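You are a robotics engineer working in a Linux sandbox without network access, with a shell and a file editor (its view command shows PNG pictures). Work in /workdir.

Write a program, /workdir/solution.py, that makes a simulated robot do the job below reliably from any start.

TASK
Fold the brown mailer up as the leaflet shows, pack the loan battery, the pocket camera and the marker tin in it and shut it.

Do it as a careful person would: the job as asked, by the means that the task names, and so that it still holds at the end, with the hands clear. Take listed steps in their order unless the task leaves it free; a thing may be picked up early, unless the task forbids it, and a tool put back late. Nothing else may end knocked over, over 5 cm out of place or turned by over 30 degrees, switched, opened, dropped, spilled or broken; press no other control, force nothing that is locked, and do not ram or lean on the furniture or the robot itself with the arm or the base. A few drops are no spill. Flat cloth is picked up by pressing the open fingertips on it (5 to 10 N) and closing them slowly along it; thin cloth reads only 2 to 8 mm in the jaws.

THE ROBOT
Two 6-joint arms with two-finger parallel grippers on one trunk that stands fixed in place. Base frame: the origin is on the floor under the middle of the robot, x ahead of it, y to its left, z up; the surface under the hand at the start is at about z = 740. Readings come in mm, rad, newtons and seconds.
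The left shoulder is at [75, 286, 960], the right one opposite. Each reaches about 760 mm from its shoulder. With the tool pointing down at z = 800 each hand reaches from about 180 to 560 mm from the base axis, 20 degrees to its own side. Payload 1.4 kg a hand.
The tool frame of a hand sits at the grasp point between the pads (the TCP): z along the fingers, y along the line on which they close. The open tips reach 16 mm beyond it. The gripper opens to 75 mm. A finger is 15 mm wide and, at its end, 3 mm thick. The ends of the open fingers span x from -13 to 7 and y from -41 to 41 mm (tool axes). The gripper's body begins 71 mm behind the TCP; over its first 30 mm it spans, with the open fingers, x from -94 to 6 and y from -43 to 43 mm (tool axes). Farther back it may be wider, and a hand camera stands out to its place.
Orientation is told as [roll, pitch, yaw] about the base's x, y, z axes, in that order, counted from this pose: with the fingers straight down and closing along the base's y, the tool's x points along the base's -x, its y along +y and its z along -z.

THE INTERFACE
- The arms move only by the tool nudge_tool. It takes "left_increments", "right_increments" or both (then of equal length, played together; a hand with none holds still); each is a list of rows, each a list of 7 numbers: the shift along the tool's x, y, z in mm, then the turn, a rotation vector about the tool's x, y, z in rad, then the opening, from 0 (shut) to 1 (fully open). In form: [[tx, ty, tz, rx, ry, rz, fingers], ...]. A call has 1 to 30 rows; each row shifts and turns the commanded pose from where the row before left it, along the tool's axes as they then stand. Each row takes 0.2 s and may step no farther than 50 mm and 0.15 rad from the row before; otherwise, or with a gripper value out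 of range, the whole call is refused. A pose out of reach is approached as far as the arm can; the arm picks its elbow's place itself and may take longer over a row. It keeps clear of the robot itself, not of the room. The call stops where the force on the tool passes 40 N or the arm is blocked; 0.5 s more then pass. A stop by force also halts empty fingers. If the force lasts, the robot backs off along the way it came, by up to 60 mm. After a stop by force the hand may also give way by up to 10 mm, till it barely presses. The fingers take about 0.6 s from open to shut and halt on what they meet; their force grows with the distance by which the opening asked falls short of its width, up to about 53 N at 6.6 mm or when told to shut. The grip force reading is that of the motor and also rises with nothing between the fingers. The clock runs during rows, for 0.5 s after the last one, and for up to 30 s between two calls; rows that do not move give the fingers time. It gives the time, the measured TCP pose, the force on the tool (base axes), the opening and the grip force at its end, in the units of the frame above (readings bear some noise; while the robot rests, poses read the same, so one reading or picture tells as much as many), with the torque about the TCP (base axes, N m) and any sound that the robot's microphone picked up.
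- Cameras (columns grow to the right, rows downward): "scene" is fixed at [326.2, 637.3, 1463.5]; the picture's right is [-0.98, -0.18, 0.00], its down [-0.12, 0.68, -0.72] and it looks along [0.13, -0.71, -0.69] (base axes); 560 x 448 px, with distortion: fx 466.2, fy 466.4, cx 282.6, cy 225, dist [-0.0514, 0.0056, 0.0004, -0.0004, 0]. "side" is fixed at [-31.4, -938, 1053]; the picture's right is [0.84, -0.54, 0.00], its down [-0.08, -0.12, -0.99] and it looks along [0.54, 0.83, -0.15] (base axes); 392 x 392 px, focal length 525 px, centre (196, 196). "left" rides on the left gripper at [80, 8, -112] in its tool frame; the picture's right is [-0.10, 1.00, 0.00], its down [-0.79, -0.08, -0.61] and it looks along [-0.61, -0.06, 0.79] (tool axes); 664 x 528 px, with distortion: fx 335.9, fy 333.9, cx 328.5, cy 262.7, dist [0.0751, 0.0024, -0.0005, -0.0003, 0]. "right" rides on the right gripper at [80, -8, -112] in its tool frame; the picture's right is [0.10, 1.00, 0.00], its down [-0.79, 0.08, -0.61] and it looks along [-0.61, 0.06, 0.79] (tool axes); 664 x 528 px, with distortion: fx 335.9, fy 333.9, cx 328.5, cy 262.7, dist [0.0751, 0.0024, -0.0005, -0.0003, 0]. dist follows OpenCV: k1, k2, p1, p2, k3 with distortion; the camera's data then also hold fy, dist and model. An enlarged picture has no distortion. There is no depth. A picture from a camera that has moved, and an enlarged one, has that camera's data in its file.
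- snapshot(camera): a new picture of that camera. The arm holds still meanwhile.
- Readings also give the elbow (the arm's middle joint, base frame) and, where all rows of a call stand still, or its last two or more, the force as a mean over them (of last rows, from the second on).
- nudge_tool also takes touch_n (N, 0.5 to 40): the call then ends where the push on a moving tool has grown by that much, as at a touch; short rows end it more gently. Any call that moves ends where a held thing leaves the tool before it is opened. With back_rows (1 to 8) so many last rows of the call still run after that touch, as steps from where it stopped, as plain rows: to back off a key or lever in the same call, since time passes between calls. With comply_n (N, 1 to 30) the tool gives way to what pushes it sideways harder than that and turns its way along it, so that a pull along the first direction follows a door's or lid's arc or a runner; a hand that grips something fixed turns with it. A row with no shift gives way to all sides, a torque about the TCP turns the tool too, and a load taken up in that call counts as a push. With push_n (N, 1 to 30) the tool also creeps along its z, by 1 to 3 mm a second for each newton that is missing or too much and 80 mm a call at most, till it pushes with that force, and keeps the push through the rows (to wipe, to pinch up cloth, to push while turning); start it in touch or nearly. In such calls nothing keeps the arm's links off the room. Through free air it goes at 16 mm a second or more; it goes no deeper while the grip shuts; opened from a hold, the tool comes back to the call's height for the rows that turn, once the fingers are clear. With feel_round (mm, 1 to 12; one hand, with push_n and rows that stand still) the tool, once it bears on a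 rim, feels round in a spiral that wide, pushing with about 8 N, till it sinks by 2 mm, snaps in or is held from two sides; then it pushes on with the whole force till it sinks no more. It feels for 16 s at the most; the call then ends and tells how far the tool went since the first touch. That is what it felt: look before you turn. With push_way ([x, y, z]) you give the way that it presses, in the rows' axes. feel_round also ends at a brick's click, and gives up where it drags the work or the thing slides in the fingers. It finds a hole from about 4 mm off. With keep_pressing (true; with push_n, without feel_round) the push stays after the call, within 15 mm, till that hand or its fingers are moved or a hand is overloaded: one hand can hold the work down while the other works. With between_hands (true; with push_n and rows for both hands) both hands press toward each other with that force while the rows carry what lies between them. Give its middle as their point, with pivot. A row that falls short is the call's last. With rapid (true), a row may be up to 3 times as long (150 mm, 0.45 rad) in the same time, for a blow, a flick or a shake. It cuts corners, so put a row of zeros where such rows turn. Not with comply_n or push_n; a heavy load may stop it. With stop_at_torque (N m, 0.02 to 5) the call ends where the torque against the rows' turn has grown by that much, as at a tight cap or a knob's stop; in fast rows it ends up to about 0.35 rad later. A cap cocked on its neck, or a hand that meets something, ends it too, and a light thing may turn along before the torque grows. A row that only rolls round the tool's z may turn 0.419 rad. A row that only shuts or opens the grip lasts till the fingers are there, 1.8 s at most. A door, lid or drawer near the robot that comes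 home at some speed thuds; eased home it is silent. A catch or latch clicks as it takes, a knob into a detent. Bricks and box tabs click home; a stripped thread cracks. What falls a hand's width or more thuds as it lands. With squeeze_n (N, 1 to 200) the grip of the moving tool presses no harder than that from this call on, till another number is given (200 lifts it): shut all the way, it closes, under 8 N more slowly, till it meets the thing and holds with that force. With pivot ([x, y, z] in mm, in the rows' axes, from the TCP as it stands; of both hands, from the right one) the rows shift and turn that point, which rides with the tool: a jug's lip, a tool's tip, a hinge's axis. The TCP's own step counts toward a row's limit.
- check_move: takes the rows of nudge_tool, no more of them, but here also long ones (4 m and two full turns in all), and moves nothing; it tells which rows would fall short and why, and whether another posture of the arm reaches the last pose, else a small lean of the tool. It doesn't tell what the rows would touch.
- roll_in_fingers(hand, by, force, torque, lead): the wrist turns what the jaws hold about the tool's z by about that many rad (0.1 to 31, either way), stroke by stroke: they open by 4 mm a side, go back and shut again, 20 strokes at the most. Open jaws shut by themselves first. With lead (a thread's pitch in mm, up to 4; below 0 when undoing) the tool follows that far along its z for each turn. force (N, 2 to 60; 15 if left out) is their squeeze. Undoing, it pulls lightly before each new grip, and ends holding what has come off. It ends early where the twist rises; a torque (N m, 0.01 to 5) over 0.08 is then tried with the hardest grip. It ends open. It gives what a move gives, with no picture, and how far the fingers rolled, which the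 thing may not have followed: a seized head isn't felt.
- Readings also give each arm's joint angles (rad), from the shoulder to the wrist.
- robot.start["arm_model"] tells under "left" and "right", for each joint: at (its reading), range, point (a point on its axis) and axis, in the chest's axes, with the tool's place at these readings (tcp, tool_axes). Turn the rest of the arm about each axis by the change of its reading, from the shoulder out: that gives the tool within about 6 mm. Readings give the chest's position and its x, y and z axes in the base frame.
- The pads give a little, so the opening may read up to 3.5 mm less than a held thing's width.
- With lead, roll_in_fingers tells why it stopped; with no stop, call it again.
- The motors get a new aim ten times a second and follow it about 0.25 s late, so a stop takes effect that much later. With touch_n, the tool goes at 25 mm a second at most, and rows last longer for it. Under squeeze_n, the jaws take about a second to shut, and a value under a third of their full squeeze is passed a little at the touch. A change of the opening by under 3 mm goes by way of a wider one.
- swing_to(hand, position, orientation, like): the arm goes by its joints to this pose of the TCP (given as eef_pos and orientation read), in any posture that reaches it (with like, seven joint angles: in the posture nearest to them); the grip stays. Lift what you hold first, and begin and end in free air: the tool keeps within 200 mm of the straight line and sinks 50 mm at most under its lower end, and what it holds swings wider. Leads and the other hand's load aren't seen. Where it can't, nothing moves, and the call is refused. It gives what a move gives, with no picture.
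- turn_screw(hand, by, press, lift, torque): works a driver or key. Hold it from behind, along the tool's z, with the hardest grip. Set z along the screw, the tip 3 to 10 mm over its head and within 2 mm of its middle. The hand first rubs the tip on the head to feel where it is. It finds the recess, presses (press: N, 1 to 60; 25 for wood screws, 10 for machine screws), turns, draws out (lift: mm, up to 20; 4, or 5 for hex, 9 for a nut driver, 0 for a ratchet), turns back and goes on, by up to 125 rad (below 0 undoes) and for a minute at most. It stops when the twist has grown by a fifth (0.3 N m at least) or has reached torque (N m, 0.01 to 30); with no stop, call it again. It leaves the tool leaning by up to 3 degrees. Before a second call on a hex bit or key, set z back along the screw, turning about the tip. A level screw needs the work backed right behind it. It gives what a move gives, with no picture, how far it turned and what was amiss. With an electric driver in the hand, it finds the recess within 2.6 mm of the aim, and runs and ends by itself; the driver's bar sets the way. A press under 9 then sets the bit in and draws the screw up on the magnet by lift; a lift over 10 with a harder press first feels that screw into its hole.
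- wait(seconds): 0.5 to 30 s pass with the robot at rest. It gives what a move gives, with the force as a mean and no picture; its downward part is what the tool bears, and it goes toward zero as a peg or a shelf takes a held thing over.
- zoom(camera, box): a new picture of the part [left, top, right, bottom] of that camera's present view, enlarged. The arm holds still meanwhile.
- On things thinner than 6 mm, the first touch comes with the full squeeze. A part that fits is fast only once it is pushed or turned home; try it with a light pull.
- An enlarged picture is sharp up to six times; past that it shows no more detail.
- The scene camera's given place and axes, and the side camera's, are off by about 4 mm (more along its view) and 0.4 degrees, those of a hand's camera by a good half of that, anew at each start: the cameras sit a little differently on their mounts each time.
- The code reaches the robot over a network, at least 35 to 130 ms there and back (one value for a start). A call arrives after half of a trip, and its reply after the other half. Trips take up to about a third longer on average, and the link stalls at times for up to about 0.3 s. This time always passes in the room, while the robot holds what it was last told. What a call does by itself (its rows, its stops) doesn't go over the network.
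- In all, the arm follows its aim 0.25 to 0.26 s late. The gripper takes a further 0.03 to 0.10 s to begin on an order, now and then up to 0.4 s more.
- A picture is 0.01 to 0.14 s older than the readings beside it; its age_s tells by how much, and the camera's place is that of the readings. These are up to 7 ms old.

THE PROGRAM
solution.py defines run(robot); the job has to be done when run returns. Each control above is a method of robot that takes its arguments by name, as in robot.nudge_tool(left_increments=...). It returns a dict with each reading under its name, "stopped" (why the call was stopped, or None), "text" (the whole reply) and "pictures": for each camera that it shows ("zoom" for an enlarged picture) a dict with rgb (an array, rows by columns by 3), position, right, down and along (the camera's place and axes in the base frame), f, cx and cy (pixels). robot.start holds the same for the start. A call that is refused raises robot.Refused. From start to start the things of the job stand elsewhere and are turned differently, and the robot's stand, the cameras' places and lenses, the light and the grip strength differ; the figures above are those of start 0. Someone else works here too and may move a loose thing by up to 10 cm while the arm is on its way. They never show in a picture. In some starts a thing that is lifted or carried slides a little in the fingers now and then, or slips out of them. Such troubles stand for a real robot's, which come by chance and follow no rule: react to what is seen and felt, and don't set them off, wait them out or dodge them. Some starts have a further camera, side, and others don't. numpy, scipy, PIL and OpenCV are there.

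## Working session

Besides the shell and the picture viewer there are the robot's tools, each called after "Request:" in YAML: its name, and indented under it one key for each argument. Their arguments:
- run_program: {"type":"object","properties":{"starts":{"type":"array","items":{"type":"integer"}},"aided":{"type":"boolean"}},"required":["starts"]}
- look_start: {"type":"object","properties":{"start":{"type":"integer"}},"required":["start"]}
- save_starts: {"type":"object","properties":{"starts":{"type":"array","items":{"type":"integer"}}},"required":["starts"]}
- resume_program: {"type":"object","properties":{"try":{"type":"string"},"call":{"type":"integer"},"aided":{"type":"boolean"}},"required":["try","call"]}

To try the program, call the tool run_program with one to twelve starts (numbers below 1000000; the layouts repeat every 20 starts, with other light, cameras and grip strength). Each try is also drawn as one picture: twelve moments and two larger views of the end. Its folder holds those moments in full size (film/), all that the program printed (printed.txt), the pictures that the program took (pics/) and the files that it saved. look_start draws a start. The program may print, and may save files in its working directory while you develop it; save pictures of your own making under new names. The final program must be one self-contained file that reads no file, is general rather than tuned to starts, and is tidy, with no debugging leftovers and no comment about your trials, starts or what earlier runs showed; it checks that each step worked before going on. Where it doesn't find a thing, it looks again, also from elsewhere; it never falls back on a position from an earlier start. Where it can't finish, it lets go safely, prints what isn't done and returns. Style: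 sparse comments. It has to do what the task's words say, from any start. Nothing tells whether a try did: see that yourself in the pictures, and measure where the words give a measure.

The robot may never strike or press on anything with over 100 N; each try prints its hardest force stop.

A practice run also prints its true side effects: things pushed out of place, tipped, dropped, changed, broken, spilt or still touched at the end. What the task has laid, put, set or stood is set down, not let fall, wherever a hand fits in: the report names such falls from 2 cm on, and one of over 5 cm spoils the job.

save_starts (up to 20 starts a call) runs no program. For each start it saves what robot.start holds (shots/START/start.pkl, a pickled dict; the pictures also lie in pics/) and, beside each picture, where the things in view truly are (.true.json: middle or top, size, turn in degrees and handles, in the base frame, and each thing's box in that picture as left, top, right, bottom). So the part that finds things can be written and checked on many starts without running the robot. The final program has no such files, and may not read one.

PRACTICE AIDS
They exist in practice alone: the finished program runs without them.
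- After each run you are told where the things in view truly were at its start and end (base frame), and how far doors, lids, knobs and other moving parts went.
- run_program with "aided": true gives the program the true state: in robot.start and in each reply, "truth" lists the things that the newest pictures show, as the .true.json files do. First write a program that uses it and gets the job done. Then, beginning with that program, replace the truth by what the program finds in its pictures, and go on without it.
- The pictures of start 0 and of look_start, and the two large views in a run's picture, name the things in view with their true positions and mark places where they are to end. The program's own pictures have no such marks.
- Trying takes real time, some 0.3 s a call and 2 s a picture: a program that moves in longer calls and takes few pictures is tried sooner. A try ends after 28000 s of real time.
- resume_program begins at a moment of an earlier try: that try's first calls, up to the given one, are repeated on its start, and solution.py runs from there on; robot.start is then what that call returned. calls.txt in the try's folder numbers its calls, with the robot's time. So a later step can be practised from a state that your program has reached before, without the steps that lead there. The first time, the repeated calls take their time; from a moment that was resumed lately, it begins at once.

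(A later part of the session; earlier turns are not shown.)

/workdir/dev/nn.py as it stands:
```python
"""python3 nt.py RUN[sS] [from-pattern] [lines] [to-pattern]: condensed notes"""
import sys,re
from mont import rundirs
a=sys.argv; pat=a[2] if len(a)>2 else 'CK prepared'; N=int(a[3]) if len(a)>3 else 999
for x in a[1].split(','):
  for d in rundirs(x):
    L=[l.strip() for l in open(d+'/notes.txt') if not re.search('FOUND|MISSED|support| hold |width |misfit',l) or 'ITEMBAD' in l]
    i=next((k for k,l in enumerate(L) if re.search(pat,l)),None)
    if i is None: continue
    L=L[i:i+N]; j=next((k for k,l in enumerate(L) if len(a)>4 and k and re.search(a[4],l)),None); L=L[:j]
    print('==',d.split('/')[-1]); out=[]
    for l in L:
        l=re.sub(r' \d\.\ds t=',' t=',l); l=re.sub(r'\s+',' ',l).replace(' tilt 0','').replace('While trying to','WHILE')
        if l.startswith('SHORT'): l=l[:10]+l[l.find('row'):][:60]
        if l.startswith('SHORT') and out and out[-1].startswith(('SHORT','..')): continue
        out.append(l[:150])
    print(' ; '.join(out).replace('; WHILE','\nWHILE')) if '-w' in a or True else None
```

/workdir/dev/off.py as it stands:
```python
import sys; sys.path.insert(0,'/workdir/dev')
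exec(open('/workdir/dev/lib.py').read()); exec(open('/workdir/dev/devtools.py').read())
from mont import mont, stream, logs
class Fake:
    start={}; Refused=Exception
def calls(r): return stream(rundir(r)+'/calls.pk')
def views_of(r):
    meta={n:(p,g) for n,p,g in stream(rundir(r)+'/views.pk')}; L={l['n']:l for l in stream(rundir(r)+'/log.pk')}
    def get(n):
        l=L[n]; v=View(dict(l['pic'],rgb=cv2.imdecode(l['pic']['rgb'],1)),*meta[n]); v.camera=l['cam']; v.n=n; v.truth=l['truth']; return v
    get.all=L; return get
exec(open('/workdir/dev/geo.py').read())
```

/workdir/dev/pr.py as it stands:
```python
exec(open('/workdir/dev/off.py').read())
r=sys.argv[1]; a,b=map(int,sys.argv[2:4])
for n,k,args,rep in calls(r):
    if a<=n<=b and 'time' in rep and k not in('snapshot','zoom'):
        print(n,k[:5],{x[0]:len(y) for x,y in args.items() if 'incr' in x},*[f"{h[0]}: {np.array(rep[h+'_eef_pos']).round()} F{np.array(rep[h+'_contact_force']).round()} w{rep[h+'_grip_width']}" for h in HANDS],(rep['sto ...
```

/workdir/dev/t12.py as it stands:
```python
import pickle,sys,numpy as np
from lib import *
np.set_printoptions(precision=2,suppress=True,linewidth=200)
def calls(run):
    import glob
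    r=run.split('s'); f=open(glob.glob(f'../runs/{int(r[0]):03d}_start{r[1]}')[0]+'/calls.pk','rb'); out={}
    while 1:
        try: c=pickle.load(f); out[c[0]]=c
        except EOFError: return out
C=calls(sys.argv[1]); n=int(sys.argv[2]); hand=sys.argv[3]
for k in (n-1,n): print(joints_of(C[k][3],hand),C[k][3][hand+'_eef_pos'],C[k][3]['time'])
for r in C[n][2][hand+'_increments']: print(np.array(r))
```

```bash
cd /workdir/dev; sed -i "s/for k in (n-1,n):/for k in (int(sys.argv[4]),n):/" t12.py; python3 t12.py 60s1 187 right 184;  python3 t12.py 59s2 249 right 246
```

```text
[ 0.24  0.59  2.29 -0.29  1.1   0.22] [396.3, -132.1, 751.3] 370.9
[0.61 0.56 2.06 0.06 1.86 0.54] [407.7, -89.3, 770.2] 375.3
[-15.22   8.3   -2.28  -0.04  -0.05  -0.01   0.  ]
[-15.21   8.45  -2.18  -0.04  -0.05  -0.01   0.  ]
[-15.18   8.59  -2.08  -0.04  -0.05  -0.01   0.  ]
[-15.15   8.72  -1.98  -0.04  -0.04  -0.01   0.  ]
[-15.1    8.84  -1.87  -0.04  -0.04  -0.02   0.  ]
[-15.05   8.95  -1.75  -0.04  -0.04  -0.02   0.  ]
[-17.71  14.26 -20.61  -0.    -0.01  -0.01   0.  ]
[-11.11  12.08 -18.62  -0.    -0.    -0.     0.  ]
[-11.08  12.12 -18.61  -0.    -0.    -0.     0.  ]
[ 3.54  2.44 13.07  0.13  0.03  0.02  0.92]
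[-0.53  5.69  6.97  0.12 -0.    0.01  0.92]
[-1.07  7.17  3.54  0.12 -0.02  0.    0.92]
[-1.79  8.2  -0.15  0.12 -0.04 -0.    0.92]
[-2.78  8.76 -3.98  0.11 -0.05 -0.01  0.92]
[12.54 -1.14 17.43  0.    0.   -0.    0.92]
[ 9.92  0.01 16.27  0.    0.   -0.    0.92]
[ 9.92  0.01 16.27  0.    0.   -0.    0.92]
[ 0.21  0.61  2.26 -0.27  1.09  0.25] [405.7, -138.2, 750.8] 478.5
[0.59 0.58 2.04 0.08 1.87 0.59] [413.9, -93.6, 766.8] 482.6
[-15.84   9.75  -2.46  -0.04  -0.05  -0.01   0.  ]
[-15.78   9.91  -2.34  -0.04  -0.05  -0.02   0.  ]
[-15.72  10.05  -2.21  -0.04  -0.04  -0.02   0.  ]
[-15.65  10.18  -2.08  -0.04  -0.04  -0.02   0.  ]
[-17.34  15.17 -20.59  -0.    -0.01  -0.01   0.  ]
[-10.83  12.69 -18.61  -0.    -0.    -0.     0.  ]
[-10.78  12.73 -18.62  -0.    -0.    -0.     0.  ]
[ 4.11  1.74 11.89  0.11  0.02  0.02  0.92]
[ 0.28  4.58  6.62  0.1  -0.    0.01  0.92]
[-0.04  5.68  4.19  0.1  -0.01  0.01  0.92]
[-0.46  6.49  1.59  0.1  -0.03  0.    0.92]
[-1.04  7.03 -1.12  0.1  -0.04 -0.    0.92]
[-1.82  7.31 -3.9   0.09 -0.05 -0.    0.92]
[12.47 -1.6  17.58  0.    0.   -0.    0.92]
[ 9.93 -0.34 16.39  0.    0.   -0.    0.92]
[ 9.94 -0.35 16.38  0.    0.   -0.    0.92]
```

```bash
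cd /workdir/dev; python3 nn.py 60s0 "CK prepared" 60 | cut -c1-1500; python3 nn.py 60s15,60s19 "STEP raise the front" 90 | cut -c1-3000
```

```text
== 060_start0
CK prepared 123 t 204.7 ; 124 prepared: | 3,1,0 ; 124 STEP start the front and back creases ; 124 STEP lift a side flap ; 135 SEE | moved 3,1,0 | err -1.7,-1.9,0.2 t=232 ; 140 pinched 1.2: o+=2 t+=34 i+=9 | 4,2,-0 ; 141 settle left False 6.8 ; 142 settle left False 6.2 ; 143 settle left False 6.2 ; 148 lifted: o+=4 t+=32 i+=7 | 5,-18,-2 tilt 29 ; 152 propped: fe+=3 o+=1 t+=24 i+=4 w-=3 | 4,-3,1 tilt 13 ; 158 front over: F=77 B=6 lid=4 w-=6 | 3,-38,-1 tilt 77 ; 165 back over: F=34 B=81 lid=6 w-=17 | 3,4,-2 ; 171 SEE B=39 lid=1 | moved 3,4,-2 | err -1.5,-0.2,1.2 t=306 ; 171 STEP raise the back wall ; 177 back over: lid=18 be+=-8 be-=-8 | 0,1,-0 ; 183 SEE B=88 lid=6 be+=-1 | moved 0,0,-0 | err -5.0,-2.5,0.6 B:+4 lid:-6 t=357 TRACKBAD ; 183 STEP raise the front wall ; 189 front over: F=85 | 5,8,-3 ; 194 SEE F=51 fe+=1 | moved 5,11,-4 | err -6.2,-4.1,0.1 F:+3 B:+3 lid:-6 w+:-15 w-:-3 t=404 TRACKBAD ; 194 STEP raise the front wall ; 199 front over: F=85 B=87 | 6,7,-1 ; 204 SEE F=52 | moved 6,11,-3 | err -5.8,-5.1,0.7 F:+3 B:+3 lid:-6 w+:-14 t=448 TRACKBAD ; 204 STEP raise the front wall ; 209 front over: F=86 | 7,8,-2 ; 214 SEE F=54 | moved 6,11,-3 | err -6.2,-4.1,1.1 F:+3 B:+3 lid:-6 w+:-15 t=492 TRACKBAD ; FAILED could not raise the front wall ensure<fold_front_and_ears<fold_and_pack<job<guarded ; END t 491.7 calls 214 cpu 43
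== 060_start15
262 STEP raise the front wall ; 262 realign -5 -78 1 ; 270 pinched 1.1: B=76 o+=2 t+=33 i+=9 | 11,10,-5 tilt 5 ; 278 SEE F=30 lid=3 t+=23 i+=5 | moved 9,13,-4 | err -1.5,-0.7,-0.4 lid:-3 tuck:+3 t+:+6 t=528 ; 286 front over: F=86 o+=0 | 1,3,0 ; 291 SEE F=50 | moved 1,5,-1 | err -1.3,0.1,0.3 t+:+5 t=576 ; 291 STEP raise the front wall ; 296 front over: F=87 | 1,1,-0 ; 301 SEE F=56 | moved 1,3,-1 | err -1.0,0.6,-0.0 t+:+4 t=618 ; 301 STEP raise the front wall ; 301 realign 8 21 -6 ; 309 pinched 1.1: t+=33 i+=12 | -0,1,0 ; 317 SEE o+=2 t+=23 i+=5 | moved -0,3,-0 | err -1.6,-0.7,0.1 lid:-4 t=646 ; 325 front over: F=140 fe+=-3 o+=-0 fe-=-2 | 2,1,-0 ; 330 SEE F=85 fe+=-1 | moved 2,3,-0 | err -1.2,-1.0,-0.6 lid:-4 t=692 ; 330 STEP straighten the wing ; 331 settle right False 25.2 ; 332 settle right False 25.2 ; 333 settle right False 25.2 ; 335 settle right False 24.0 ; 336 settle right False 24.0 ; 337 settle right False 24.0 
WHILE straighten the wing: the arm does not get there ; 342 settle right False 28.9 ; 343 settle right False 29.2 ; 344 settle right False 29.2 ; 350 SEE F=70 o+=2 | moved -5,8,2 | err -1.9,-3.3,-0.5 F:+18 lid:-4 tuck:+3 t+:+4 t=721 TRACKBAD ; 350 STEP straighten the wing ; 351 settle right False 7.6 ; 352 settle right False 7.7 ; 353 settle right False 7.6 ; 355 settle right False 6.5 ; 356 settle right False 6.5 ; 357 settle right False 6.0 ; 366 pinched 1.2: B=72 o+=-0 be-=-1 | 3,-1,-1 ; 371 SEE B=77 w-=-2 | moved 3,-1,-1 | err -0.6,-3.5,-0.4 F:+18 lid:-5 o+:+3 t+:+4 w-:-3 t=757 TRACKBAD ; 371 STEP fold the left front ear ; 376 front ear- over: F=75 fe-=148 | 1,4,0 ; 382 SEE fe-=88 | moved 1,4,0 | err -0.8,-0.9,-0.6 F:+13 lid:-5 o+:+4 t+:+4 fe-:+7 t=786 TRACKBAD ; 382 STEP fold the left back ear ; 387 back ear- over: be-=140 | 1,1,1 ; 393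 SEE | moved 1,1,1 | err -1.2,-1.1,-0.6 F:+13 lid:-5 o+:+4 t+:+3 fe-:+7 t=814 TRACKBAD ; 397 STEP fold the right front ear ; 398 settle right False 6.1 ; 399 settle right False 6.4 ; 400 settle right False 6.4 ; 406 front ear+ over: F=79 fe+=147 o+=2 be-=83 | 1,1,1 ; 412 SEE fe+=87 | moved 1,1,1 | err -0.5,0.3,-0.3 lid:-5 fe+:+10 fe-:+9 t=854 TRACKBAD ; 412 STEP fold the right back ear ; 417 back ear+ over: be+=148 t+=18 | 1,-0,0 ; 423 SEE | moved 1,-0,0 | err -0.2,0.6,-0.0 lid:-5 fe+:+10 fe-:+11 t=882 TRACKBAD ; 423 STEP square the front wall ; 427 front pushed: F=92 be+=88 o+=4 | 0,-1,0 ; 432 SEE F=86 | moved 0,-1,0 | err -0.9,0.1,-0.2 lid:-5 fe+:+8 fe-:+11 t=896 TRACKBAD ; 432 STEP square the back wall ; 436 back pushed: B=92 lid=-1 w+=14 | 1,-0,-1 ; 441 SEE B=88 lid=4 w+=5 | moved 1,-0,-1 | err -0.9,-0.7,0.8 lid:-4 tuck:+3 w+:-5 fe-:+11 be-:+3 t=917 TRACKBAD ; 446 SEE i+=3 | moved 1,1,-1 | err -1.1,-0.5,0.2 lid:-4 tuck:+3 t+:+8 w+:-5 fe-:+3 t=922 TRACKBAD ; 446 STEP lock the right side wall ; 446 STEP raise the first side wall ; 454 pinched 1.1: t+=29 i+=10 | 2,1,-0 ; 456 raised: fe+=89 o+=86 t+=13 i+=1 | 3,-1,-1 ; 461 SEE fe+=87 | moved 3,0,-0 | err -0.5,-0.4,-0.1 lid:-4 t=948 ; 465 over: fe+=90 be+=90 o+=90 t+=50 i+=14 | 1,0,0 ; 468 down: F=82 fe+=83 be+=88 o+=62 t+=34 i+=7 | 1,0,0 ; 470 shut 3.2 [95.8 -7.1 32.6]: F=77 B=87 fe+=90 o+=90 t+=7 i+=-2 | -0,1,1 ; 472 drawn 3.6 [ 97.3 -12. 25.8]: | -0,1,1 ; 477 SEE fe+=87 i+=5 | moved -0,1,1 | err -0.9,-0.0,-0.1 F:+6 lid:-4 fe+:+4 fe-:+3 t=976 ; 477 STEP lock the right side wall ; 481 over: fe+=94 be+=90 t+=52 i+=14 | 1,0,0 ; 484 down: fe+=87 be+=88 o+=44 t+=44 i+=8 | 1,0,0 ; 486 shut 3.2 [96.3 -5.2 32. ]: F=65 fe+=90 o+=90 t+=6 i+=0 | -0,3,1 ; 488 drawn 3.7 [ 98.2 -10. 24.8]: | -0,3,2 ; 493 SEE F=69 fe+=87 | moved -0,3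,2 | err -1.3,0.9,-0.5 B:+3 lid:-4 fe+:+3 t=1004 ; 493 STEP lock the right side wall ; 497 over: fe+=97 be+=90 t+=52 i+=15 | 1,-1,0 ; 500 down: fe+=81 be+=88 o+=46 t+=47 i+=10 | 1,-1,0 ; 502 shut 3.1 [96.3 -5.6 33.7]: F=62 fe+=90 o+=90 t+=4 i+=2 | 0,1,1 ; 504 drawn 3.7 [ 98. -10.8 25.7]: | 0,1,1 ; 509 SEE F=69 fe+=87 | moved 0,1,1 | err -1.7,1.2
== 060_start19
191 STEP raise the front wall ; 191 realign -6 35 1 ; 199 pinched 1.0: t-=32 i-=10 | 13,1,1 ; 207 SEE be+=-1 t-=23 i-=4 | moved 14,3,2 | err -1.0,1.1,-0.9 F:+3 lid:-3 t=394 ; 215 front over: F=84 | -0,8,3 ; 220 SEE F=48 B=86 | moved -0,11,4 | err -1.1,0.2,-0.4 lid:-3 t=442 ; 220 STEP raise the front wall ; 225 front over: F=85 | 0,5,2 ; 230 SEE F=55 | moved 1,7,3 | err -1.3,0.6,-0.8 lid:-3 t=483 ; 230 STEP raise the front wall ; 230 realign 10 22 7 ; 238 pinched 1.2: t-=33 i-=10 | 8,1,1 ; 246 SEE i-=4 | moved 12,5,1 | err 0.1,1.2,0.1 t=509 ; 254 front over: F=144 fe+=-5 fe-=-7 t-=23 | 1,-0,-0 ; 259 SEE F=87 fe+=-1 fe-=-1 | moved 1,1,1 | err -1.6,0.5,-0.6 t=556 ; 259 STEP straighten the wing ; 267 pinched 1.3: lid=5 w+=16 | 2,-0,1 ; 272 SEE B=88 lid=3 w+=2 | moved 2,-0,1 | err -1.1,0.2,-0.7 lid:-3 t=579 ; 272 STEP fold the right front ear ; 277 front ear+ over: F=82 fe+=149 | 1,-0,1 ; 283 SEE | moved 1,-0,1 | err -1.4,-0.4,-0.7 lid:-3 t=608 ; 283 STEP fold the right back ear ; 288 back ear+ over: B=80 fe+=92 be+=142 | 1,0,1 ; 294 SEE fe+=89 | moved 1,0,1 | err -1.1,-0.2,-0.7 fe-:+9 t=636 TRACKBAD ; 298 STEP fold the left front ear ; 303 front ear- over: be+=84 fe-=148 | 1,0,1 ; 309 SEE fe-=88 | moved 1,0,1 | err -1.0,1.5,-0.7 t=672 ; 309 STEP fold the left back ear ; 314 back ear- over: B=77 be-=140 | 1,-1,1 ; 320 SEE | moved 1,-1,1 | err -0.6,-0.4,-1.1 t=700 ; 320 STEP square the front wall ; 324 front pushed: F=92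 be-=83 | 1,0,1 ; 329 SEE F=88 | moved -0,0,1 | err 0.1,-0.2,-1.1 t=714 ; 329 STEP square the back wall ; 333 back pushed: B=92 lid=0 w-=13 | 1,0,1 ; 338 SEE B=88 w-=-1 | moved 1,0,1 | err 0.4,-0.2,-1.2 t=736 ; 343 SEE | moved -0,1,1 | err -0.5,-1.2,-1.1 t=741 ; 343 STEP lock the left side wall ; 343 STEP raise the first side wall ; 351 pinched 1.1: t-=33 i-=10 | -1,1,1 ; 353 raised: B=85 be-=88 o-=82 t-=18 i-=1 | -1,1,1 ; 358 SEE be-=83 | moved -1,1,1 | err -1.4,1.1,-0.9 fe-:+3 t=768 ; 362 over: fe-=90 be-=90 o-=90 t-=52 i-=13 | 0,-1,1 ; 365 down: F=83 B=83 fe-=85 be-=85 o-=66 t-=31 i-=5 | 1,-0,-0 ; 367 shut 2.9 [94.1 -6.1 34. ]: F=80 fe-=90 be-=90 o-=90 t-=10 i-=-4 | 1,1,-1 ; 369 drawn 3.6 [ 95.9 -11.2 26.9]: | 1,1,-1 ; 374 SEE fe-=88 i-=3 | moved 1,1,-1 | err 0.0,-1.1,-0.5 t=796 ; 374 STEP lock the left side wall ; 378 over: fe-=91 t-=53 i-=12 | -0,1,1 ; 381 down: fe-=79 be-=83 o-=46 t-=48 i-=7 | -0,1,1 ; 383 shut 3.3 [95.9 -4.2 32.8]: F=68 fe-=90 be-=90 o-=90 t-=7 i-=-0 | -0,4,-0 ; 385 drawn 3.9 [96.8 -9. 26.7]: | -0,4,-0 ; 390 SEE F=70 fe-=88 be-=83 | moved -0,4,-0 | err 0.5,-0.3,-1.3 t=824 ; 390 STEP lock the left side wall ; 394 over: fe-=99 be-=97 t-=51 i-=12 | -1,0,1 ; 397 down: fe-=68 be-=83 o-=45 t-=48 i-=2 | -1,0,1 ; 399 shut 3.2 [96.2 -2.6 33.5]: F=64 B=81 fe-=90 be-=90 o-=90 t-=6 i-=-2 | -1,4,-2 ; 401 drawn 3.9 [97.9 -8.5 27.2]: | -1,4,-2 ; 406 SEE F=70 fe-=88 be-=83 | moved -1,4,-2 | err 0.2,0.0,-0.7 t=855 ; 406 STEP lock the left side wall ; 410 over: fe-=99 be-=99 o-=92 t-=51 i-=11 | -0,-0,1 ; 413 down: fe-=89 be-=89 o-
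WHILE lock the left side wall: stopped in row 4 (right hand): the force on the tool passed its limit at 40 N (the readings are from after the stop); t ; 422 settle right True 3.8 ; 423 settle right True 3.9 ; 427 settle left True 14.5 ; 428 settle left True 14.5 ; 434 SEE be-=83 o-=52 t-=29 i-=72 | moved -2,-9,7 | err -0.2,-0.9,-0.5 t=898 ; 434 STEP lock the left side wall ; 441 over: F=75 | 0,1,0 ; 444 down: o-=20 t-=23 i-=59 | 0,1,0 ; 446 shut 0.7 [93.2 -4.7 20.8]: o-=30 | 0,1,0 ; 448 drawn 0.7 [ 93.4 -10. 16.8]: | 0,1,0 ; 453 SEE | moved 0,1,0 | err 1.0,-0.5,-0.8 F:+4 t=932 ; FAILED could not lock the left side wall fold_sides<fold_and_pack<job<guarded ; END t 932.1 calls 453 cpu 19
```

```bash
cd /workdir/runs; ls | sed 's/_start.*//' | uniq -c | tail -22 | tr '\n' ' '; echo; for d in 05[3-9]_* 060_*; do [ -f $d/notes.txt ] && grep -E " (over|down|drawn[^:]*|shut [^:]*):|HEARD" $d/notes.txt | grep -vE "(front|back|ear.|wing|tuck) over" | sed -E 's/^ +//; s/ tilt 0//; s/(fe|be)[+-]=[0-9-]+ ?//g' | awk -v d=$d 'BEGIN{printf "%s\n",d} /over:/{printf "\n  "} {printf "%s ; ",$0} END{print ""}' | cut -c1-330 | grep -v '^$'; done | grep -B1 '^  ' | grep -v '^--'
```

```text
      1 039       1 040       1 041       1 042       1 043       1 044       1 045       1 046       1 047       1 048       1 049       1 050       1 051       1 052       1 053      12 054       2 055       4 056       1 057      10 058      12 059      12 060 
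059_start0
  413 over:  o+=90 t+=54 i+=13 | 2,2,-0 ; 416 down:  o+=89 t+=86 i+=76 | 2,2,-0 ; 418 shut 5.7 [95.5 -8.  17.2]:  t+=72 i+=109 | 2,2,-0 ; 420 drawn 6.4 [ 96.3 -14.4   5.9]:  t+=86 i+=94 | 3,2,-0 ; 
  429 over:  t+=84 | 3,2,-0 ; 432 down:   | 3,2,-0 ; 434 shut 5.6 [96.4 -7.4 15.5]:  t+=82 i+=99 | 3,2,-0 ; 436 drawn 6.2 [ 97.5 -12.2   8.4]:  t+=88 i+=93 | 3,2,-0 ; HEARD 437 click ; 
  456 over:  o-=90 t-=39 i-=28 | 1,1,0 ; 459 down:  t-=90 i-=74 | 1,1,0 ; 461 shut 5.7 [93.4 -6.1 20.2]:  t-=71 i-=109 | 1,1,0 ; HEARD 462 click ; 463 drawn 6.5 [ 95.8 -10.5   8.1]:  t-=89 i-=92 | 1,1,0 ; 593 wing shut 5.0:  lid=6 w-=172 | 2,2,1 ; 624 wing shut 4.6:  lid=5 w+=172 | 1,1,-0 ; 
059_start10
  454 over:  o+=90 t+=49 i+=13 | -1,0,1 ; 457 down:  o+=89 t+=89 i+=74 | -1,0,1 ; 459 shut 5.7 [93.3 -6.  20.2]:  t+=77 i+=104 | -1,0,1 ; HEARD 460 click ; 461 drawn 6.3 [95.8 -9.5 13.7]:  t+=90 i+=90 | -1,0,1 ; 
  470 over:   | 0,1,1 ; 473 down:   | 0,1,1 ; 475 shut 5.4 [95.1 -7.6 17.4]:  t+=87 i+=93 | 0,1,1 ; 477 drawn 6.5 [ 97.2 -11.   14.4]:   | 0,1,1 ; 
  497 over:  o-=90 t-=44 i-=20 | 0,3,1 ; 500 down:  o-=89 t-=87 i-=78 | 0,3,1 ; 
059_start2
  411 over:  B=83 o+=90 t+=51 i+=14 | 1,1,-0 ; 414 down:  t+=92 i+=71 | 1,1,-0 ; 416 shut 5.5 [94.3 -6.3 18.7]:  t+=76 i+=105 | 1,2,-0 ; HEARD 417 click ; 418 drawn 6.4 [96.9 -9.7 13.1]:  t+=89 i+=92 | 1,2,-0 ; 
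  438 over:  o-=90 t-=45 i-=15 | 2,1,1 ; 441 down:  t-=93 i-=71 | 2,1,1 ; 443 shut 5.1 [93.4 -7.1 19.4]:  t-=70 i-=110 | 1,1,1 ; HEARD 444 click ; 445 drawn 6.2 [ 93.8 -12.   13.2]:  t-=90 i-=91 | 1,1,1 ; 533 wing shut 4.6:  lid=6 w-=172 | 1,1,0 ; 564 wing shut 5.3:  w+=172 | -1,-0,-0 ; 
059_start3
  528 over:  o-=81 t-=60 i-=19 | 0,0,1 ; 531 down:  o-=2 t-=143 i-=23 | 0,0,1 ; 533 shut 1.2 [93.  -6.8 19.5]:  o-=-0 i-=25 | -1,0,1 ; 535 drawn 2.0 [ 92.5 -10.8  11.3]:  F=90 t-=140 i-=31 | -1,0,1 ; 
059_start6
  617 over:  o-=90 t-=53 i-=12 | -1,2,1 ; 
  639 over:  F=65 B=64 o-=125 t-=-9 i-=-7 | -5,9,-3 ; 642 down:  F=70 B=66 o-=68 t-=18 i-=3 | -5,9,-3 ; 644 shut 2.5 [101.8  15.2  39.2]:  F=68 o-=90 t-=3 i-=-2 | -5,10,-4 ; 646 drawn 2.9 [102.2  12.3  35.2]:   | -5,11,-4 ; 
  656 over:  B=67 o-=105 t-=28 i-=8 | 0,0,0 ; 659 down:  o-=112 t-=46 i-=43 | 0,0,0 ; 661 shut 0.0 [66.8 20.5 50.7]:  F=67 o-=121 t-=41 i-=20 | 0,1,0 ; 
  696 over:  t+=8 o-=90 t-=56 i-=13 | -0,1,1 ; 699 down:  t-=34 i-=106 | -0,1,1 ; 702 shut 4.9 [95.  -3.6 23.8]:  F=71 t-=51 i-=129 | -0,1,1 ; 704 drawn 21.5 [89.1 -8.9 19.5]:  t-=41 i-=113 | -0,1,1 ; 
059_start8
  447 over:  o+=90 t+=52 i+=13 | 2,0,1 ; 
  467 over:  B=68 o+=90 t+=52 i+=12 | 2,1,1 ; 470 down:  t+=34 i+=110 | 2,1,1 ; 472 shut 4.9 [94.5 -6.5 26.3]:  t+=50 i+=129 | 2,1,1 ; 474 drawn 8.7 [ 94.3 -12.1  11.3]:  i+=126 | 2,1,1 ; 
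  483 over:  o+=84 t+=25 | 0,-0,0 tilt 1 ; 486 down:  o+=90 t+=48 i+=123 | -1,-0,0 tilt 1 ; 488 shut 5.5 [91.7 -7.5 16.6]:  t+=54 i+=126 | -1,-0,0 tilt 1 ; 490 drawn 6.2 [ 92.9 -11.7  11.6]:  t+=56 i+=124 | -1,-0,0 tilt 1 ; 
  501 over:  o+=83 t+=29 | 0,0,0 tilt 1 ; 504 down:  o+=90 t+=46 i+=120 | 0,0,0 tilt 1 ; 506 shut 5.1 [93.4 -7.7 17.9]:  t+=53 i+=126 | 0,0,0 tilt 1 ; 508 drawn 6.1 [ 94.5 -11.9  14. ]:  t+=56 i+=124 | 0,0,0 tilt 1 ; 
060_start15
  465 over:  o+=90 t+=50 i+=14 | 1,0,0 ; 468 down:  F=82 o+=62 t+=34 i+=7 | 1,0,0 ; 470 shut 3.2 [95.8 -7.1 32.6]:  F=77 B=87 o+=90 t+=7 i+=-2 | -0,1,1 ; 472 drawn 3.6 [ 97.3 -12.   25.8]:   | -0,1,1 ; 
  481 over:  t+=52 i+=14 | 1,0,0 ; 484 down:  o+=44 t+=44 i+=8 | 1,0,0 ; 486 shut 3.2 [96.3 -5.2 32. ]:  F=65 o+=90 t+=6 i+=0 | -0,3,1 ; 488 drawn 3.7 [ 98.2 -10.   24.8]:   | -0,3,2 ; 
  497 over:  t+=52 i+=15 | 1,-1,0 ; 500 down:  o+=46 t+=47 i+=10 | 1,-1,0 ; 502 shut 3.1 [96.3 -5.6 33.7]:  F=62 o+=90 t+=4 i+=2 | 0,1,1 ; 504 drawn 3.7 [ 98.  -10.8  25.7]:   | 0,1,1 ; 
  513 over:  t+=52 i+=15 | 2,-1,0 ; 516 down:  o+=47 t+=47 i+=11 | 2,-1,0 ; 518 shut 3.4 [95.9 -4.7 33.4]:  F=61 o+=90 t+=3 i+=3 | -0,2,1 ; 520 drawn 3.7 [97.9 -9.5 26.9]:   | -0,2,1 ; 
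  529 over:  t+=51 i+=15 | 2,0,0 ; 532 down:  o+=52 t+=42 i+=9 | 2,0,0 ; 534 shut 3.3 [97.8 -7.1 32.1]:  o+=90 t+=6 i+=1 | 1,1,1 ; 536 drawn 4.2 [ 99.1 -11.4  26. ]:   | 1,1,1 ; 
060_start17
  349 over:  F=85 o-=90 t-=49 i-=14 | 2,1,0 ; 352 down:  o-=89 t-=89 i-=74 | 2,1,0 ; 355 shut 5.7 [91.3 -6.3 19.9]:  t-=72 i-=109 | 3,0,-1 ; HEARD 356 click ; 357 drawn 6.5 [ 91.4 -11.4  11.8]:  t-=89 i-=92 | 3,0,-1 ; 
  385 over:  o+=91 i+=13 w+=154 | -3,2,-0 ; 388 down:  o+=89 t+=90 i+=73 w+=80 | -3,2,-0 ; 390 shut 5.6 [91.7 -5.2 19.6]:  t+=71 i+=110 | -3,2,1 ; HEARD 391 click ; 392 drawn 6.3 [ 91.6 -10.8  12.9]:  t+=88 i+=92 | -3,2,1 ; 
060_start19
  362 over:  o-=90 t-=52 i-=13 | 0,-1,1 ; 365 down:  F=83 B=83 o-=66 t-=31 i-=5 | 1,-0,-0 ; 367 shut 2.9 [94.1 -6.1 34. ]:  F=80 o-=90 t-=10 i-=-4 | 1,1,-1 ; 369 drawn 3.6 [ 95.9 -11.2  26.9]:   | 1,1,-1 ; 
  378 over:  t-=53 i-=12 | -0,1,1 ; 381 down:  o-=46 t-=48 i-=7 | -0,1,1 ; 383 shut 3.3 [95.9 -4.2 32.8]:  F=68 o-=90 t-=7 i-=-0 | -0,4,-0 ; 385 drawn 3.9 [96.8 -9.  26.7]:   | -0,4,-0 ; 
  394 over:  t-=51 i-=12 | -1,0,1 ; 397 down:  o-=45 t-=48 i-=2 | -1,0,1 ; 399 shut 3.2 [96.2 -2.6 33.5]:  F=64 B=81 o-=90 t-=6 i-=-2 | -1,4,-2 ; 401 drawn 3.9 [97.9 -8.5 27.2]:   | -1,4,-2 ; 
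  410 over:  o-=92 t-=51 i-=11 | -0,-0,1 ; 413 down:  o-=89 t-=37 i-=107 | -0,-0,1 ; 415 shut 5.2 [93.9 -2.6 25.6]:  F=73 t-=52 i-=128 | -0,-0,1 ; 417 drawn 7.1 [94.2 -9.9  8.3]:  i-=125 | -0,-0,1 ; 
  441 over:  F=75 | 0,1,0 ; 444 down:  o-=20 t-=23 i-=59 | 0,1,0 ; 446 shut 0.7 [93.2 -4.7 20.8]:  o-=30 | 0,1,0 ; 448 drawn 0.7 [ 93.4 -10.   16.8]:   | 0,1,0 ; 
```

```bash
cd /workdir/dev; python3 mont.py 60s19:215,362,365,367,381,254 3 1200
```

```text
6
```

View /workdir/pics/m.png

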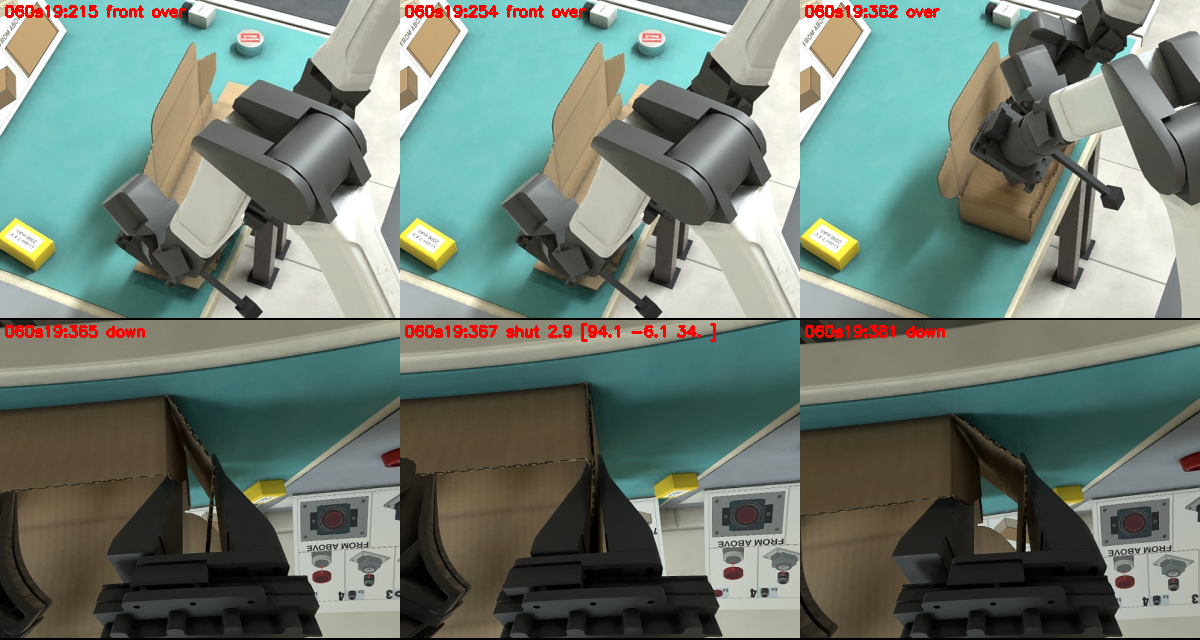

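```bash
cd /workdir/dev; python3 pr.py 60s19 208 218 | cut -c1-150; python3 pr.py 60s19 247 256 | cut -c1-150; grep -E "^ +(20[0-9]|21[0-9]|22[0-9]|24[0-9]|25[0-9]) " ../runs/060_start19/notes.txt | grep -E "hold|SHORT|LEFT"; grep -h "front over" ../runs/05[6-9]_*/notes.txt ../runs/060_*/notes.txt | grep -v "tilt [1-9][0-9]" | cut -c1-70 | tr '\n' ';'; cat geo.py | head -70
```

```text
208 nudge {'l': 11} l: [404. 115. 770.] F[ 0. -0.  1.] w0.0 r: [ 345. -133.  929.] F[ 1.  0. -1.] w74.8 
209 nudge {'l': 2} l: [404. 114. 758.] F[ 0. -0.  1.] w0.0 r: [ 345. -133.  929.] F[ 1. -1. -1.] w74.8 
210 nudge {'l': 6} l: [398. 118. 752.] F[ 1. -1. 20.] w0.0 r: [ 345. -133.  929.] F[0. 0. 0.] w74.8 
211 nudge {'r': 11} l: [398. 117. 752.] F[-0.  0. 21.] w0.0 r: [304.  28. 786.] F[-1. -1.  0.] w14.8 
212 nudge {'r': 2} l: [398. 117. 752.] F[ 0.  0. 20.] w0.0 r: [304.  28. 765.] F[ 0. -1.  1.] w0.0 
213 nudge {'r': 11} l: [398. 117. 752.] F[ 1. -1. 20.] w0.0 r: [340.  29. 775.] F[-1.  1. -1.] w0.0 
214 nudge {'r': 13} l: [400. 118. 752.] F[ 0. -0. 19.] w0.0 r: [364.  28. 750.] F[-7. -3.  4.] w0.0 
216 wait {} l: [400. 118. 752.] F[ 1.  1. 20.] w0.0 r: [365.  27. 750.] F[-5. -0.  4.] w0.0 
217 nudge {'r': 12} l: [400. 118. 752.] F[-0. -1. 20.] w0.0 r: [338.  25. 779.] F[ 2.  1. -1.] w0.0 
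218 nudge {'r': 11} l: [400. 118. 752.] F[ 0.  1. 20.] w0.0 r: [ 348. -147.  928.] F[2. 0. 1.] w74.9 
247 nudge {'l': 11} l: [406. 114. 770.] F[-1.  1.  0.] w0.0 r: [ 343. -132.  926.] F[-0. -0.  1.] w74.5 
248 nudge {'l': 2} l: [407. 114. 758.] F[0. 0. 2.] w0.0 r: [ 343. -132.  926.] F[0. 0. 1.] w74.5 
249 nudge {'l': 6} l: [403. 117. 752.] F[-1.  0. 23.] w0.0 r: [ 343. -132.  926.] F[ 0. -0.  1.] w74.5 
250 nudge {'r': 10} l: [402. 118. 752.] F[-1.  1. 21.] w0.0 r: [321.  29. 800.] F[0. 0. 0.] w8.9 
251 nudge {'r': 2} l: [402. 118. 752.] F[-1.  0. 22.] w0.0 r: [320.  29. 782.] F[ 1. -0. -1.] w0.0 
252 nudge {'r': 7} l: [402. 118. 752.] F[-0.  0. 21.] w0.0 r: [349.  29. 776.] F[-2.  0. -1.] w0.0 
253 nudge {'r': 12} l: [402. 118. 752.] F[-1.  0. 22.] w0.0 r: [382.  31. 764.] F[-6. -4.  7.] w0.0 
255 wait {} l: [402. 118. 752.] F[-1. -0. 21.] w0.0 r: [383.  31. 764.] F[-5. -2.  6.] w0.0 
256 nudge {'r': 12} l: [402. 118. 752.] F[-1. -0. 22.] w0.0 r: [343.  29. 782.] F[ 0.  0. -1.] w0.0 
   210 hold -1 [ 3.4 -8.2 -3.2]
   249 hold -1 [ 2.1 -6.3 -3. ]
   190 front over:  F=3 o-=0 | -9,17,-5 tilt 3;   196 front over:  F=143 fe+=-6 fe-=-4 | -0,1,0 tilt 0;   315 front over:  F=88 o-=-0 | -1,24,9 tilt 0;   344 front over:  F=143 fe+=-4 fe-=-6 o-=-0 | 2,1,-0 tilt 0;   389 front over:  F=142 fe+=-4 o+=-0 fe-=-3 | -1,2,1 tilt 0;   247 front over:  F=144 fe+=-6 o+=-0 fe-=-4 | -1,2,0 tilt 0;   293 front over:  F=144 fe+=-6 fe-=-4 | 0,1,0 tilt 0;   239 front over:  F=81 B=86 | 2,22,-7 tilt 0;   268 front over:  F=144 fe+=-6 o+=-0 fe-=-5 | 1,0,0 tilt 0;   260 front over:  F=81 B=86 t-=23 | -3,18,6 tilt 0;   289 front over:  F=81 t-=23 | -2,18,5 tilt 0;   318 front over:  F=81 B=84 t-=23 | -3,20,6 tilt 0;   243 front over:  F=142 B=83 fe+=-4 o+=-0 fe-=-3 | -1,2,-0 tilt 0;   259 front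 over:  F=81 B=80 o-=-0 | -3,19,7 tilt 0;   288 front over:  F=82 t-=22 | -4,20,8 tilt 0;   317 front over:  F=142 fe+=-4 fe-=-5 t-=22 | 0,1,-0 tilt 0;   306 front over:  F=81 B=86 o-=-0 | -2,20,7 tilt 0;   368 front over:  F=142 B=83 fe+=-3 fe-=-4 o-=-0 | 1,1,1 tilt 0;   213 front over:  F=142 fe+=-5 fe-=-3 | 0,-0,0 tilt 0;   227 front over:  F=80 B=65 o+=-0 | 3,19,-5 tilt 0;   237 front over:  F=144 fe+=-6 fe-=-5 | 1,1,0 tilt 0;   189 front over:  F=85 | 5,8,-3 tilt 0;   199 front over:  F=85 B=87 | 6,7,-1 tilt 0;   209 front over:  F=86 | 7,8,-2 tilt 0;   181 front over:  F=144 fe+=-7 fe-=-6 | -1,1,1 tilt 0;   205 front over:  F=144 fe+=-6 fe-=-5 | -2,-0,1 tilt 0;   286 front over:  F=86 o+=0 | 1,3,0 tilt 0;   296 front over:  F=87 | 1,1,-0 tilt 0;   325 front over:  F=140 fe+=-3 o+=-0 fe-=-2 | 2,1,-0 tilt 0;   175 front over:  F=142 fe+=-3 fe-=-5 | 2,0,1 tilt 0;   215 front over:  F=84 | -0,8,3 tilt 0;   225 front over:  F=85 | 0,5,2 tilt 0;   254 front over:  F=144 fe+=-5 fe-=-7 t-=23 | 1,-0,-0 tilt 0;   227 front over:  F=86 | -0,2,2 tilt 0;   237 front over:  F=143 fe+=-4 fe-=-6 | 1,2,0 tilt 0;   256 front over:  F=144 fe+=-6 fe-=-4 | 1,0,0 tilt 0;   172 front over:  F=86 | 1,3,-0 tilt 0;   182 front over:  F=144 fe+=-6 fe-=-5 | -0,-1,1 tilt 0;   279 front over:  F=85 | -2,4,-2 tilt 0;   289 front over:  F=86 | 1,2,-1 tilt 0;   299 front over:  F=143 fe+=-5 fe-=-4 | 1,-0,-1 tilt 0;from scipy.spatial import ConvexHull, cKDTree
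def _hull(P,step):
    P=np.array(P,float); h=ConvexHull(P); out=[P[h.vertices]]
    for s in h.simplices:
        a,b,c=P[s]; n=int(max(np.linalg.norm(a-b),np.linalg.norm(a-c),np.linalg.norm(b-c))/step*1.5)+1
        out.append([a+(b-a)*i/n+(c-a)*j/n for i in range(n+1) for j in range(n+1-i)])
    S=np.vstack(out); _,i=np.unique(np.round(S/step),axis=0,return_index=True)
    return P,h.simplices,np.vstack([P[h.vertices],S[i]])
def _box(x,y,z): return [(a,b,c) for a in x for b in y for c in z]
def _cyl(a,b,r):
    a,b=np.array(a,float),np.array(b,float); R=tool_axes(b-a,[.3,.5,.8]); t=np.arange(10)*np.pi/5
    ring=np.c_[np.cos(t),np.sin(t),0*t]@R.T*r; return np.vstack([a+ring,b+ring])
_S=[(15.6,-6,2.4),(12,-10,3.8),(-10,-32,7.7),(-40,-62,20),(-58,-90,30),(-68,-90,30)]
FING=[_hull(_box((a[1],6),(0,a[2]),(a[0],))+_box((b[1],6),(0,b[2]),(b[0],)),st) for a,b,st in zip(_S,_S[1:],(2,4,6,8,10))]
TOOLP={'body':_hull(_box((-94,6),(-43,43),(-71,-86)),10),'body2':_hull(_box((-85,-10),(-30,30),(-86,-105)),12),'motor':_hull(_cyl((-44,0,-86),(-44,0,-200),30),12),
 'stick':_hull(_box((-20,80),(-8,8),(-115,-126)),10),'cam':_hull(_box((68,106),(-24,24),(-102,-138)),10)}
LINKS={(3,'j5'):_hull(_cyl((30,0,-74),(92,0,-74),32),14),(3,'j4'):_hull(_cyl((0,-40,0),(0,40,0),34),14),(3,'l4'):_hull(_box((0,50),(-28,28),(-70,10)),14),
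 (2,'fore'):_hull(_cyl((0,0,55),(245,0,60),38),18),(1,'upper'):_hull(_cyl((0,0,0),(0,0,280),45),22)}
def bodies(hand,T,grip):
    q,m=inverse(hand,T); F=chain(hand,q); out=[]
    for s in (1,-1):
        M=T@pose(np.diag([1.,s,1]),[0,s*37.5*grip,0])
        out+=[('finger' if i>1 else 'tip',M,h) for i,h in enumerate(FING)]
    out+=[(k,T,h) for k,h in TOOLP.items()]+[(k,F[i],h) for (i,k),h in LINKS.items()]
    return out,m
def cloud(hand,T,grip):
    b,m=bodies(hand,T,grip)
    return np.vstack([apply(M,h[2]) for _,M,h in b]),np.concatenate([[k]*len(h[2]) for k,_,h in b]),m
def panel_dist(P,outline):
    a=outline; d=np.roll(outline,-1,0)-a
    t=np.clip(((P[:,None,:2]-a)*d).sum(2)/(d*d).sum(1),0,1); e=np.linalg.norm(P[:,None,:2]-a-t[...,None]*d,axis=2).min(1)
    return np.hypot(np.where(inside(outline,P),0,e),P[:,2]-CARD/2)-CARD/2
def clear(hands,B=None,ang={},edge=None,lim=12):
    """hands: {hand:(T,grip)} -> text of near things"""
    C={h:cloud(h,*x) for h,x in hands.items()}; out={}
    for h,(P,k,m) in C.items():
        out[h[0]+':reach']=(m*100,'')
        nt=k!='tip'; i=P[nt,2].argmin(); out[h[0]+':table']=(P[nt,2][i]-TABLE,k[nt][i])
        nu=k!='upper'; d=np.linalg.norm(np.maximum(np.abs(P[nu]-[0,0,830])-[165,430,30],0),axis=1); out[h[0]+':shelf']=(d.min(),k[nu][d.argmin()])
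        if edge is not None:
            d=((edge+440+(P[:,2]-TABLE)*.45)-P[:,0])*.9; out[h[0]+':leaflet']=(d.min(),k[d.argmin()])
        if B is not None:
            near=P[:,2]<TABLE+260; Q=apply(inv(B),P[near])
            for n,F in panel_frames(ang).items():
                L=apply(inv(F),Q); ok=abs(L[:,2])<lim+2
                if ok.any(): d=panel_dist(L[ok],PANELS[n][3]); out[h[0]+':'+n]=(d.min(),k[near][ok][d.argmin()])
    if len(C)==2:
        (P,k,_),(Q,l,_)=C.values(); d,j=cKDTree(P).query(Q,distance_upper_bound=60); i=d.argmin()
        if d[i]<60: out['arms']=(d[i]-3,k[j[i]]+'/'+l[i])
    return {n:x for n,x in out.items() if x[0]<lim}
def ctext(c): return ' '.join(f'{n}={d:.0f}({k})' for n,(d,k) in c.items())
def draw(hands,B=None,ang={},eye=(-1,.6,.9),at=None,size=420,span=520,label=''):
    R=tool_axes(-np.array(eye,float),np.cross(-np.array(eye,float),UP)); at=B[:3,3]+[0,0,70] if at is None else at; faces=[]
    def add(P,col):
        n=np.cross(P[1]-P[0],P[2]-P[0]); n/=np.linalg.norm(n)+1e-9; Q=(P-at)@R
        faces.append((Q,np.array(col)*(.55+.45*abs(n@unit([.3,.5,.8])))))
    for h,(T,g) in hands.items():
        for k,M,(P,S,_) in bodies(h,T,g)[0]:
            P=apply(M,P)
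            for s in S: add(P[s],(120,120,200) if h=='left' else (200,110,110))
    polys=[]
    if B is not None:
        for n,F in panel_frames(ang).items():
            o=PANELS[n][3]; P=apply(B@F,np.c_[o,0*o[:,0]+.8]); add(P[[0,len(P)//3,2*len(P)//3]+[]],(215,175,120)); faces[-1]=((P-at)@R,faces[-1][1]); polys.append(len(faces)-1)
    im=np.full((size,size,3),(90,140,135),'u1'); zb=np.full((size,size),1e9); yy,xx=np.mgrid[:size,:size]
    for i,(Q,col) in enumerate(faces):
        uv=Q[:,:2]*size/span+size/2; lo=np.clip(uv.min(0).astype(int),0,size); hi=np.clip(uv.max(0).astype(int)+2,0,size)
        if (hi<=lo).any(): continue
        m=np.zeros((hi[1]-lo[1],hi[0]-lo[0]),'u1'); pts=np.int32(uv-lo); cv2.fillPoly(m,[pts],1)
        if i in polys: cv2.polylines(m,[pts],True,2)
```

```bash
cd /workdir/dev; sed -n 70,200p geo.py; cat dry.py; cat t10.py | head -40
```

```text
        if i in polys: cv2.polylines(m,[pts],True,2)
        c=np.linalg.lstsq(np.c_[uv,np.ones(len(uv))],Q[:,2],rcond=None)[0]; sl=np.s_[lo[1]:hi[1],lo[0]:hi[0]]
        z=np.clip(c[0]*xx[sl]+c[1]*yy[sl]+c[2],Q[:,2].min(),Q[:,2].max())-(m==2); ok=(m>0)&(z<zb[sl]); zb[sl][ok]=z[ok]; im[sl][ok]=col; im[sl][ok&(m==2)]=(60,40,20)
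    cv2.putText(im,label,(4,14),0,.45,(255,255,0),1); return im
def sheet(ims,cols,path='/workdir/pics/m.png'):
    ims=list(ims)
    while len(ims)%cols: ims.append(np.zeros_like(ims[0]))
    cv2.imwrite(path,np.vstack([np.hstack(ims[i:i+cols]) for i in range(0,len(ims),cols)])[:,:,::-1])
"""python3 dry.py xc yc yaw lim [draw calls]: runs the folding without the robot and lists tight clearances"""
import sys; exec(open("/workdir/dev/off.py").read())
DRY=True; LOG=[]; LIM=6; LOW=np.full((200,260),999.); QUIET=False; SKIP=('table',)
def play(self,paths,**o):
    n=max(map(len,paths.values())); b=BENCH[0]; worst={}; line=sys._getframe(1); names=[]
    while line: names.append(line.f_code.co_name); line=line.f_back
    for i in range(n):
        for h,p in paths.items(): self[h].row(*p[min(i,len(p)-1)]); self[h].q=self[h].aim
        if i%2==0 or i==n-1:
            hands={h:(self[h].target,self[h].grip) for h in HANDS}
            for h in paths:
                Q=apply(inv(b.place),cloud(h,*hands[h])[0]); Q=Q[(Q[:,2]<90)&(abs(Q[:,0])<640)&(abs(Q[:,1])<490)]
                np.minimum.at(LOW,(np.int32(Q[:,1]/5+100),np.int32(Q[:,0]/5+130)),Q[:,2])
            for k,(d,w) in clear(hands,b.place,b.angles,getattr(b,'edge',None),LIM).items():
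                if w=='tip' or (k[0] not in [h[0] for h in paths] and k!='arms'): continue
                if QUIET and not any(x in k for x in QUIET): continue
                if d<worst.get(k,(99,))[0]: worst[k]=(d,f'{w}@{i}')
    if BEHIND and len(paths)==1:
        ang,fixed=BEHIND[-1]; h=[x for x in HANDS if x not in paths][0]
        for k,(d,w) in clear({h:hands[h]},b.place@inv(panel_frames(ang)[fixed]),{**b.angles,**ang},None,LIM+4).items():
            if w!='tip' and k[2:] not in('table','reach','shelf') and not QUIET: worst['HELD '+k]=(d,w)
    BEHIND.clear()
    LOG.append((hands,b.place,dict(b.angles)))
    if worst: print(len(LOG)-1,'<'.join(x for x in names[:5] if x not in('move','go','run','<module>','<lambda>','ensure','_inspect')),n,ctext(worst))
    self.rows=getattr(self,'rows',0)+n+3; self.clicks+=1
BEHIND=[]; _behind=Bench.behind
def behind(self,s,panel,angles,spot,att,force=0.,fixed='base',face=-1):
    BEHIND.append((angles,fixed)); return _behind(self,s,panel,angles,spot,att,force,fixed,face)
Bench.behind=behind
def wait(self,s): self.rows+=s*5
Rig.settle=lambda s,h:None; Rig.play=play; Rig.wait=wait; Rig.width=lambda s,h:max(1.5,75*s[h].grip)
def drybench(xc,yc,yaw=-90):
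    st=pickle.load(open('/workdir/shots/7/start.pkl','rb')); Fake.start=st; rig=Rig(Fake()); b=Bench(rig,planar(xc,yc,np.radians(yaw))); b.edge=xc-(150 if xc<410 else 100)
    for h in HANDS: rig[h].aim=rig[h].q=rig[h].solve(parked(h))[0]; rig[h].command=parked(h)
    return b
if __name__=='__main__':
    b=drybench(*map(float,sys.argv[1:4])); LIM=float(sys.argv[4])
    if LIM<0: LIM=-LIM; QUIET=('reach','shelf','leaflet','arms')
    sd=int(os.environ.get('S',1)); b.inspect(); fold_back(b,sd); b.home=planar(max(405,min(b.place[0,3],417)),b.place[1,3],-np.pi/2); b.edge=b.place[0,3]-(150 if b.place[0,3]<410 else 100); b.angles['top'+MARK[-sd]]=21
    fold_front_and_ears(b,sd); b.angles.update(front=88,back=88); fold_sides(b,sd); np.save('low.npy',LOW); b.inspect(); shut(b,sd)
    print(len(LOG),'calls',b.rig.rows*.2,'s')
    if len(sys.argv)>5: sheet([draw(*LOG[i],label=str(i),size=360,span=560) for i in eval(sys.argv[5])],4)
exec(open('/workdir/dev/off.py').read()); exec(open('/workdir/dev/geo.py').read())
for s,xc,yc in ((1,445,-15),):
  b=Bench(None,planar(xc,yc,-np.pi/2)); m=MARK[-s]
  def tl(angle,lift=0,back=0): return shifted(about(apply(b.place,[0,-103,0]),b.place[:3,0]*np.radians(angle))@b.place,lift*UP-[back,0,0])
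  for ang,lift,back in ((30,8,10),(28,0,10),(20,0,10),(14,0,10),(11,0,0)):
    print(ang,lift,[ctext({k:x for k,x in clear({HAND[s]:(b.tip(s,(u,v,32),LID_ATTITUDE),0)},tl(ang,lift,back),{'top'+m:35},xc-100,16).items() if 'table' not in k}) for u,v in ((155,152),(125,168),(90,175),(60,175))])
for a in (-18,0,20,45,70):
  res=[]
  for att in [(h,l,t) for h in (15,30,45,60,75) for l in (32,42,52) for t in (-80,-55,-30,-5,20,45)]:
    worst=(99,'')
    for xc,s in ((385,1),(440,-1)):
      b=Bench(None,planar(xc,10,-np.pi/2)); m=MARK[s]; ang={'front':86,'back':88,'front ear'+m:a,'top'+m:22,'wing'+m:10}
      T,_=b.behind(s,'front ear'+m,ang,(130,-64),att)
      P=apply(inv(b.place@panel_frames(ang)['front ear'+m])@T,FINGERS); P=P[inside(PANELS['front ear'+m][3],P)]; h=abs(P[P[:,2]>P[:,2].max()-1,1]).max()-51
      if h>22: worst=(-99,''); break
      for k,v in clear({HAND[s]:(T,0)},b.place,ang,None,25).items():
        if v[1]!='tip' and k[2:] not in('front ear'+m,): worst=min(worst,(v[0],k+v[1]))
    if worst[0]>5: res.append((round(worst[0]),round(h),att,worst[1]))
  print(a,sorted(res)[::-1][:12])
```

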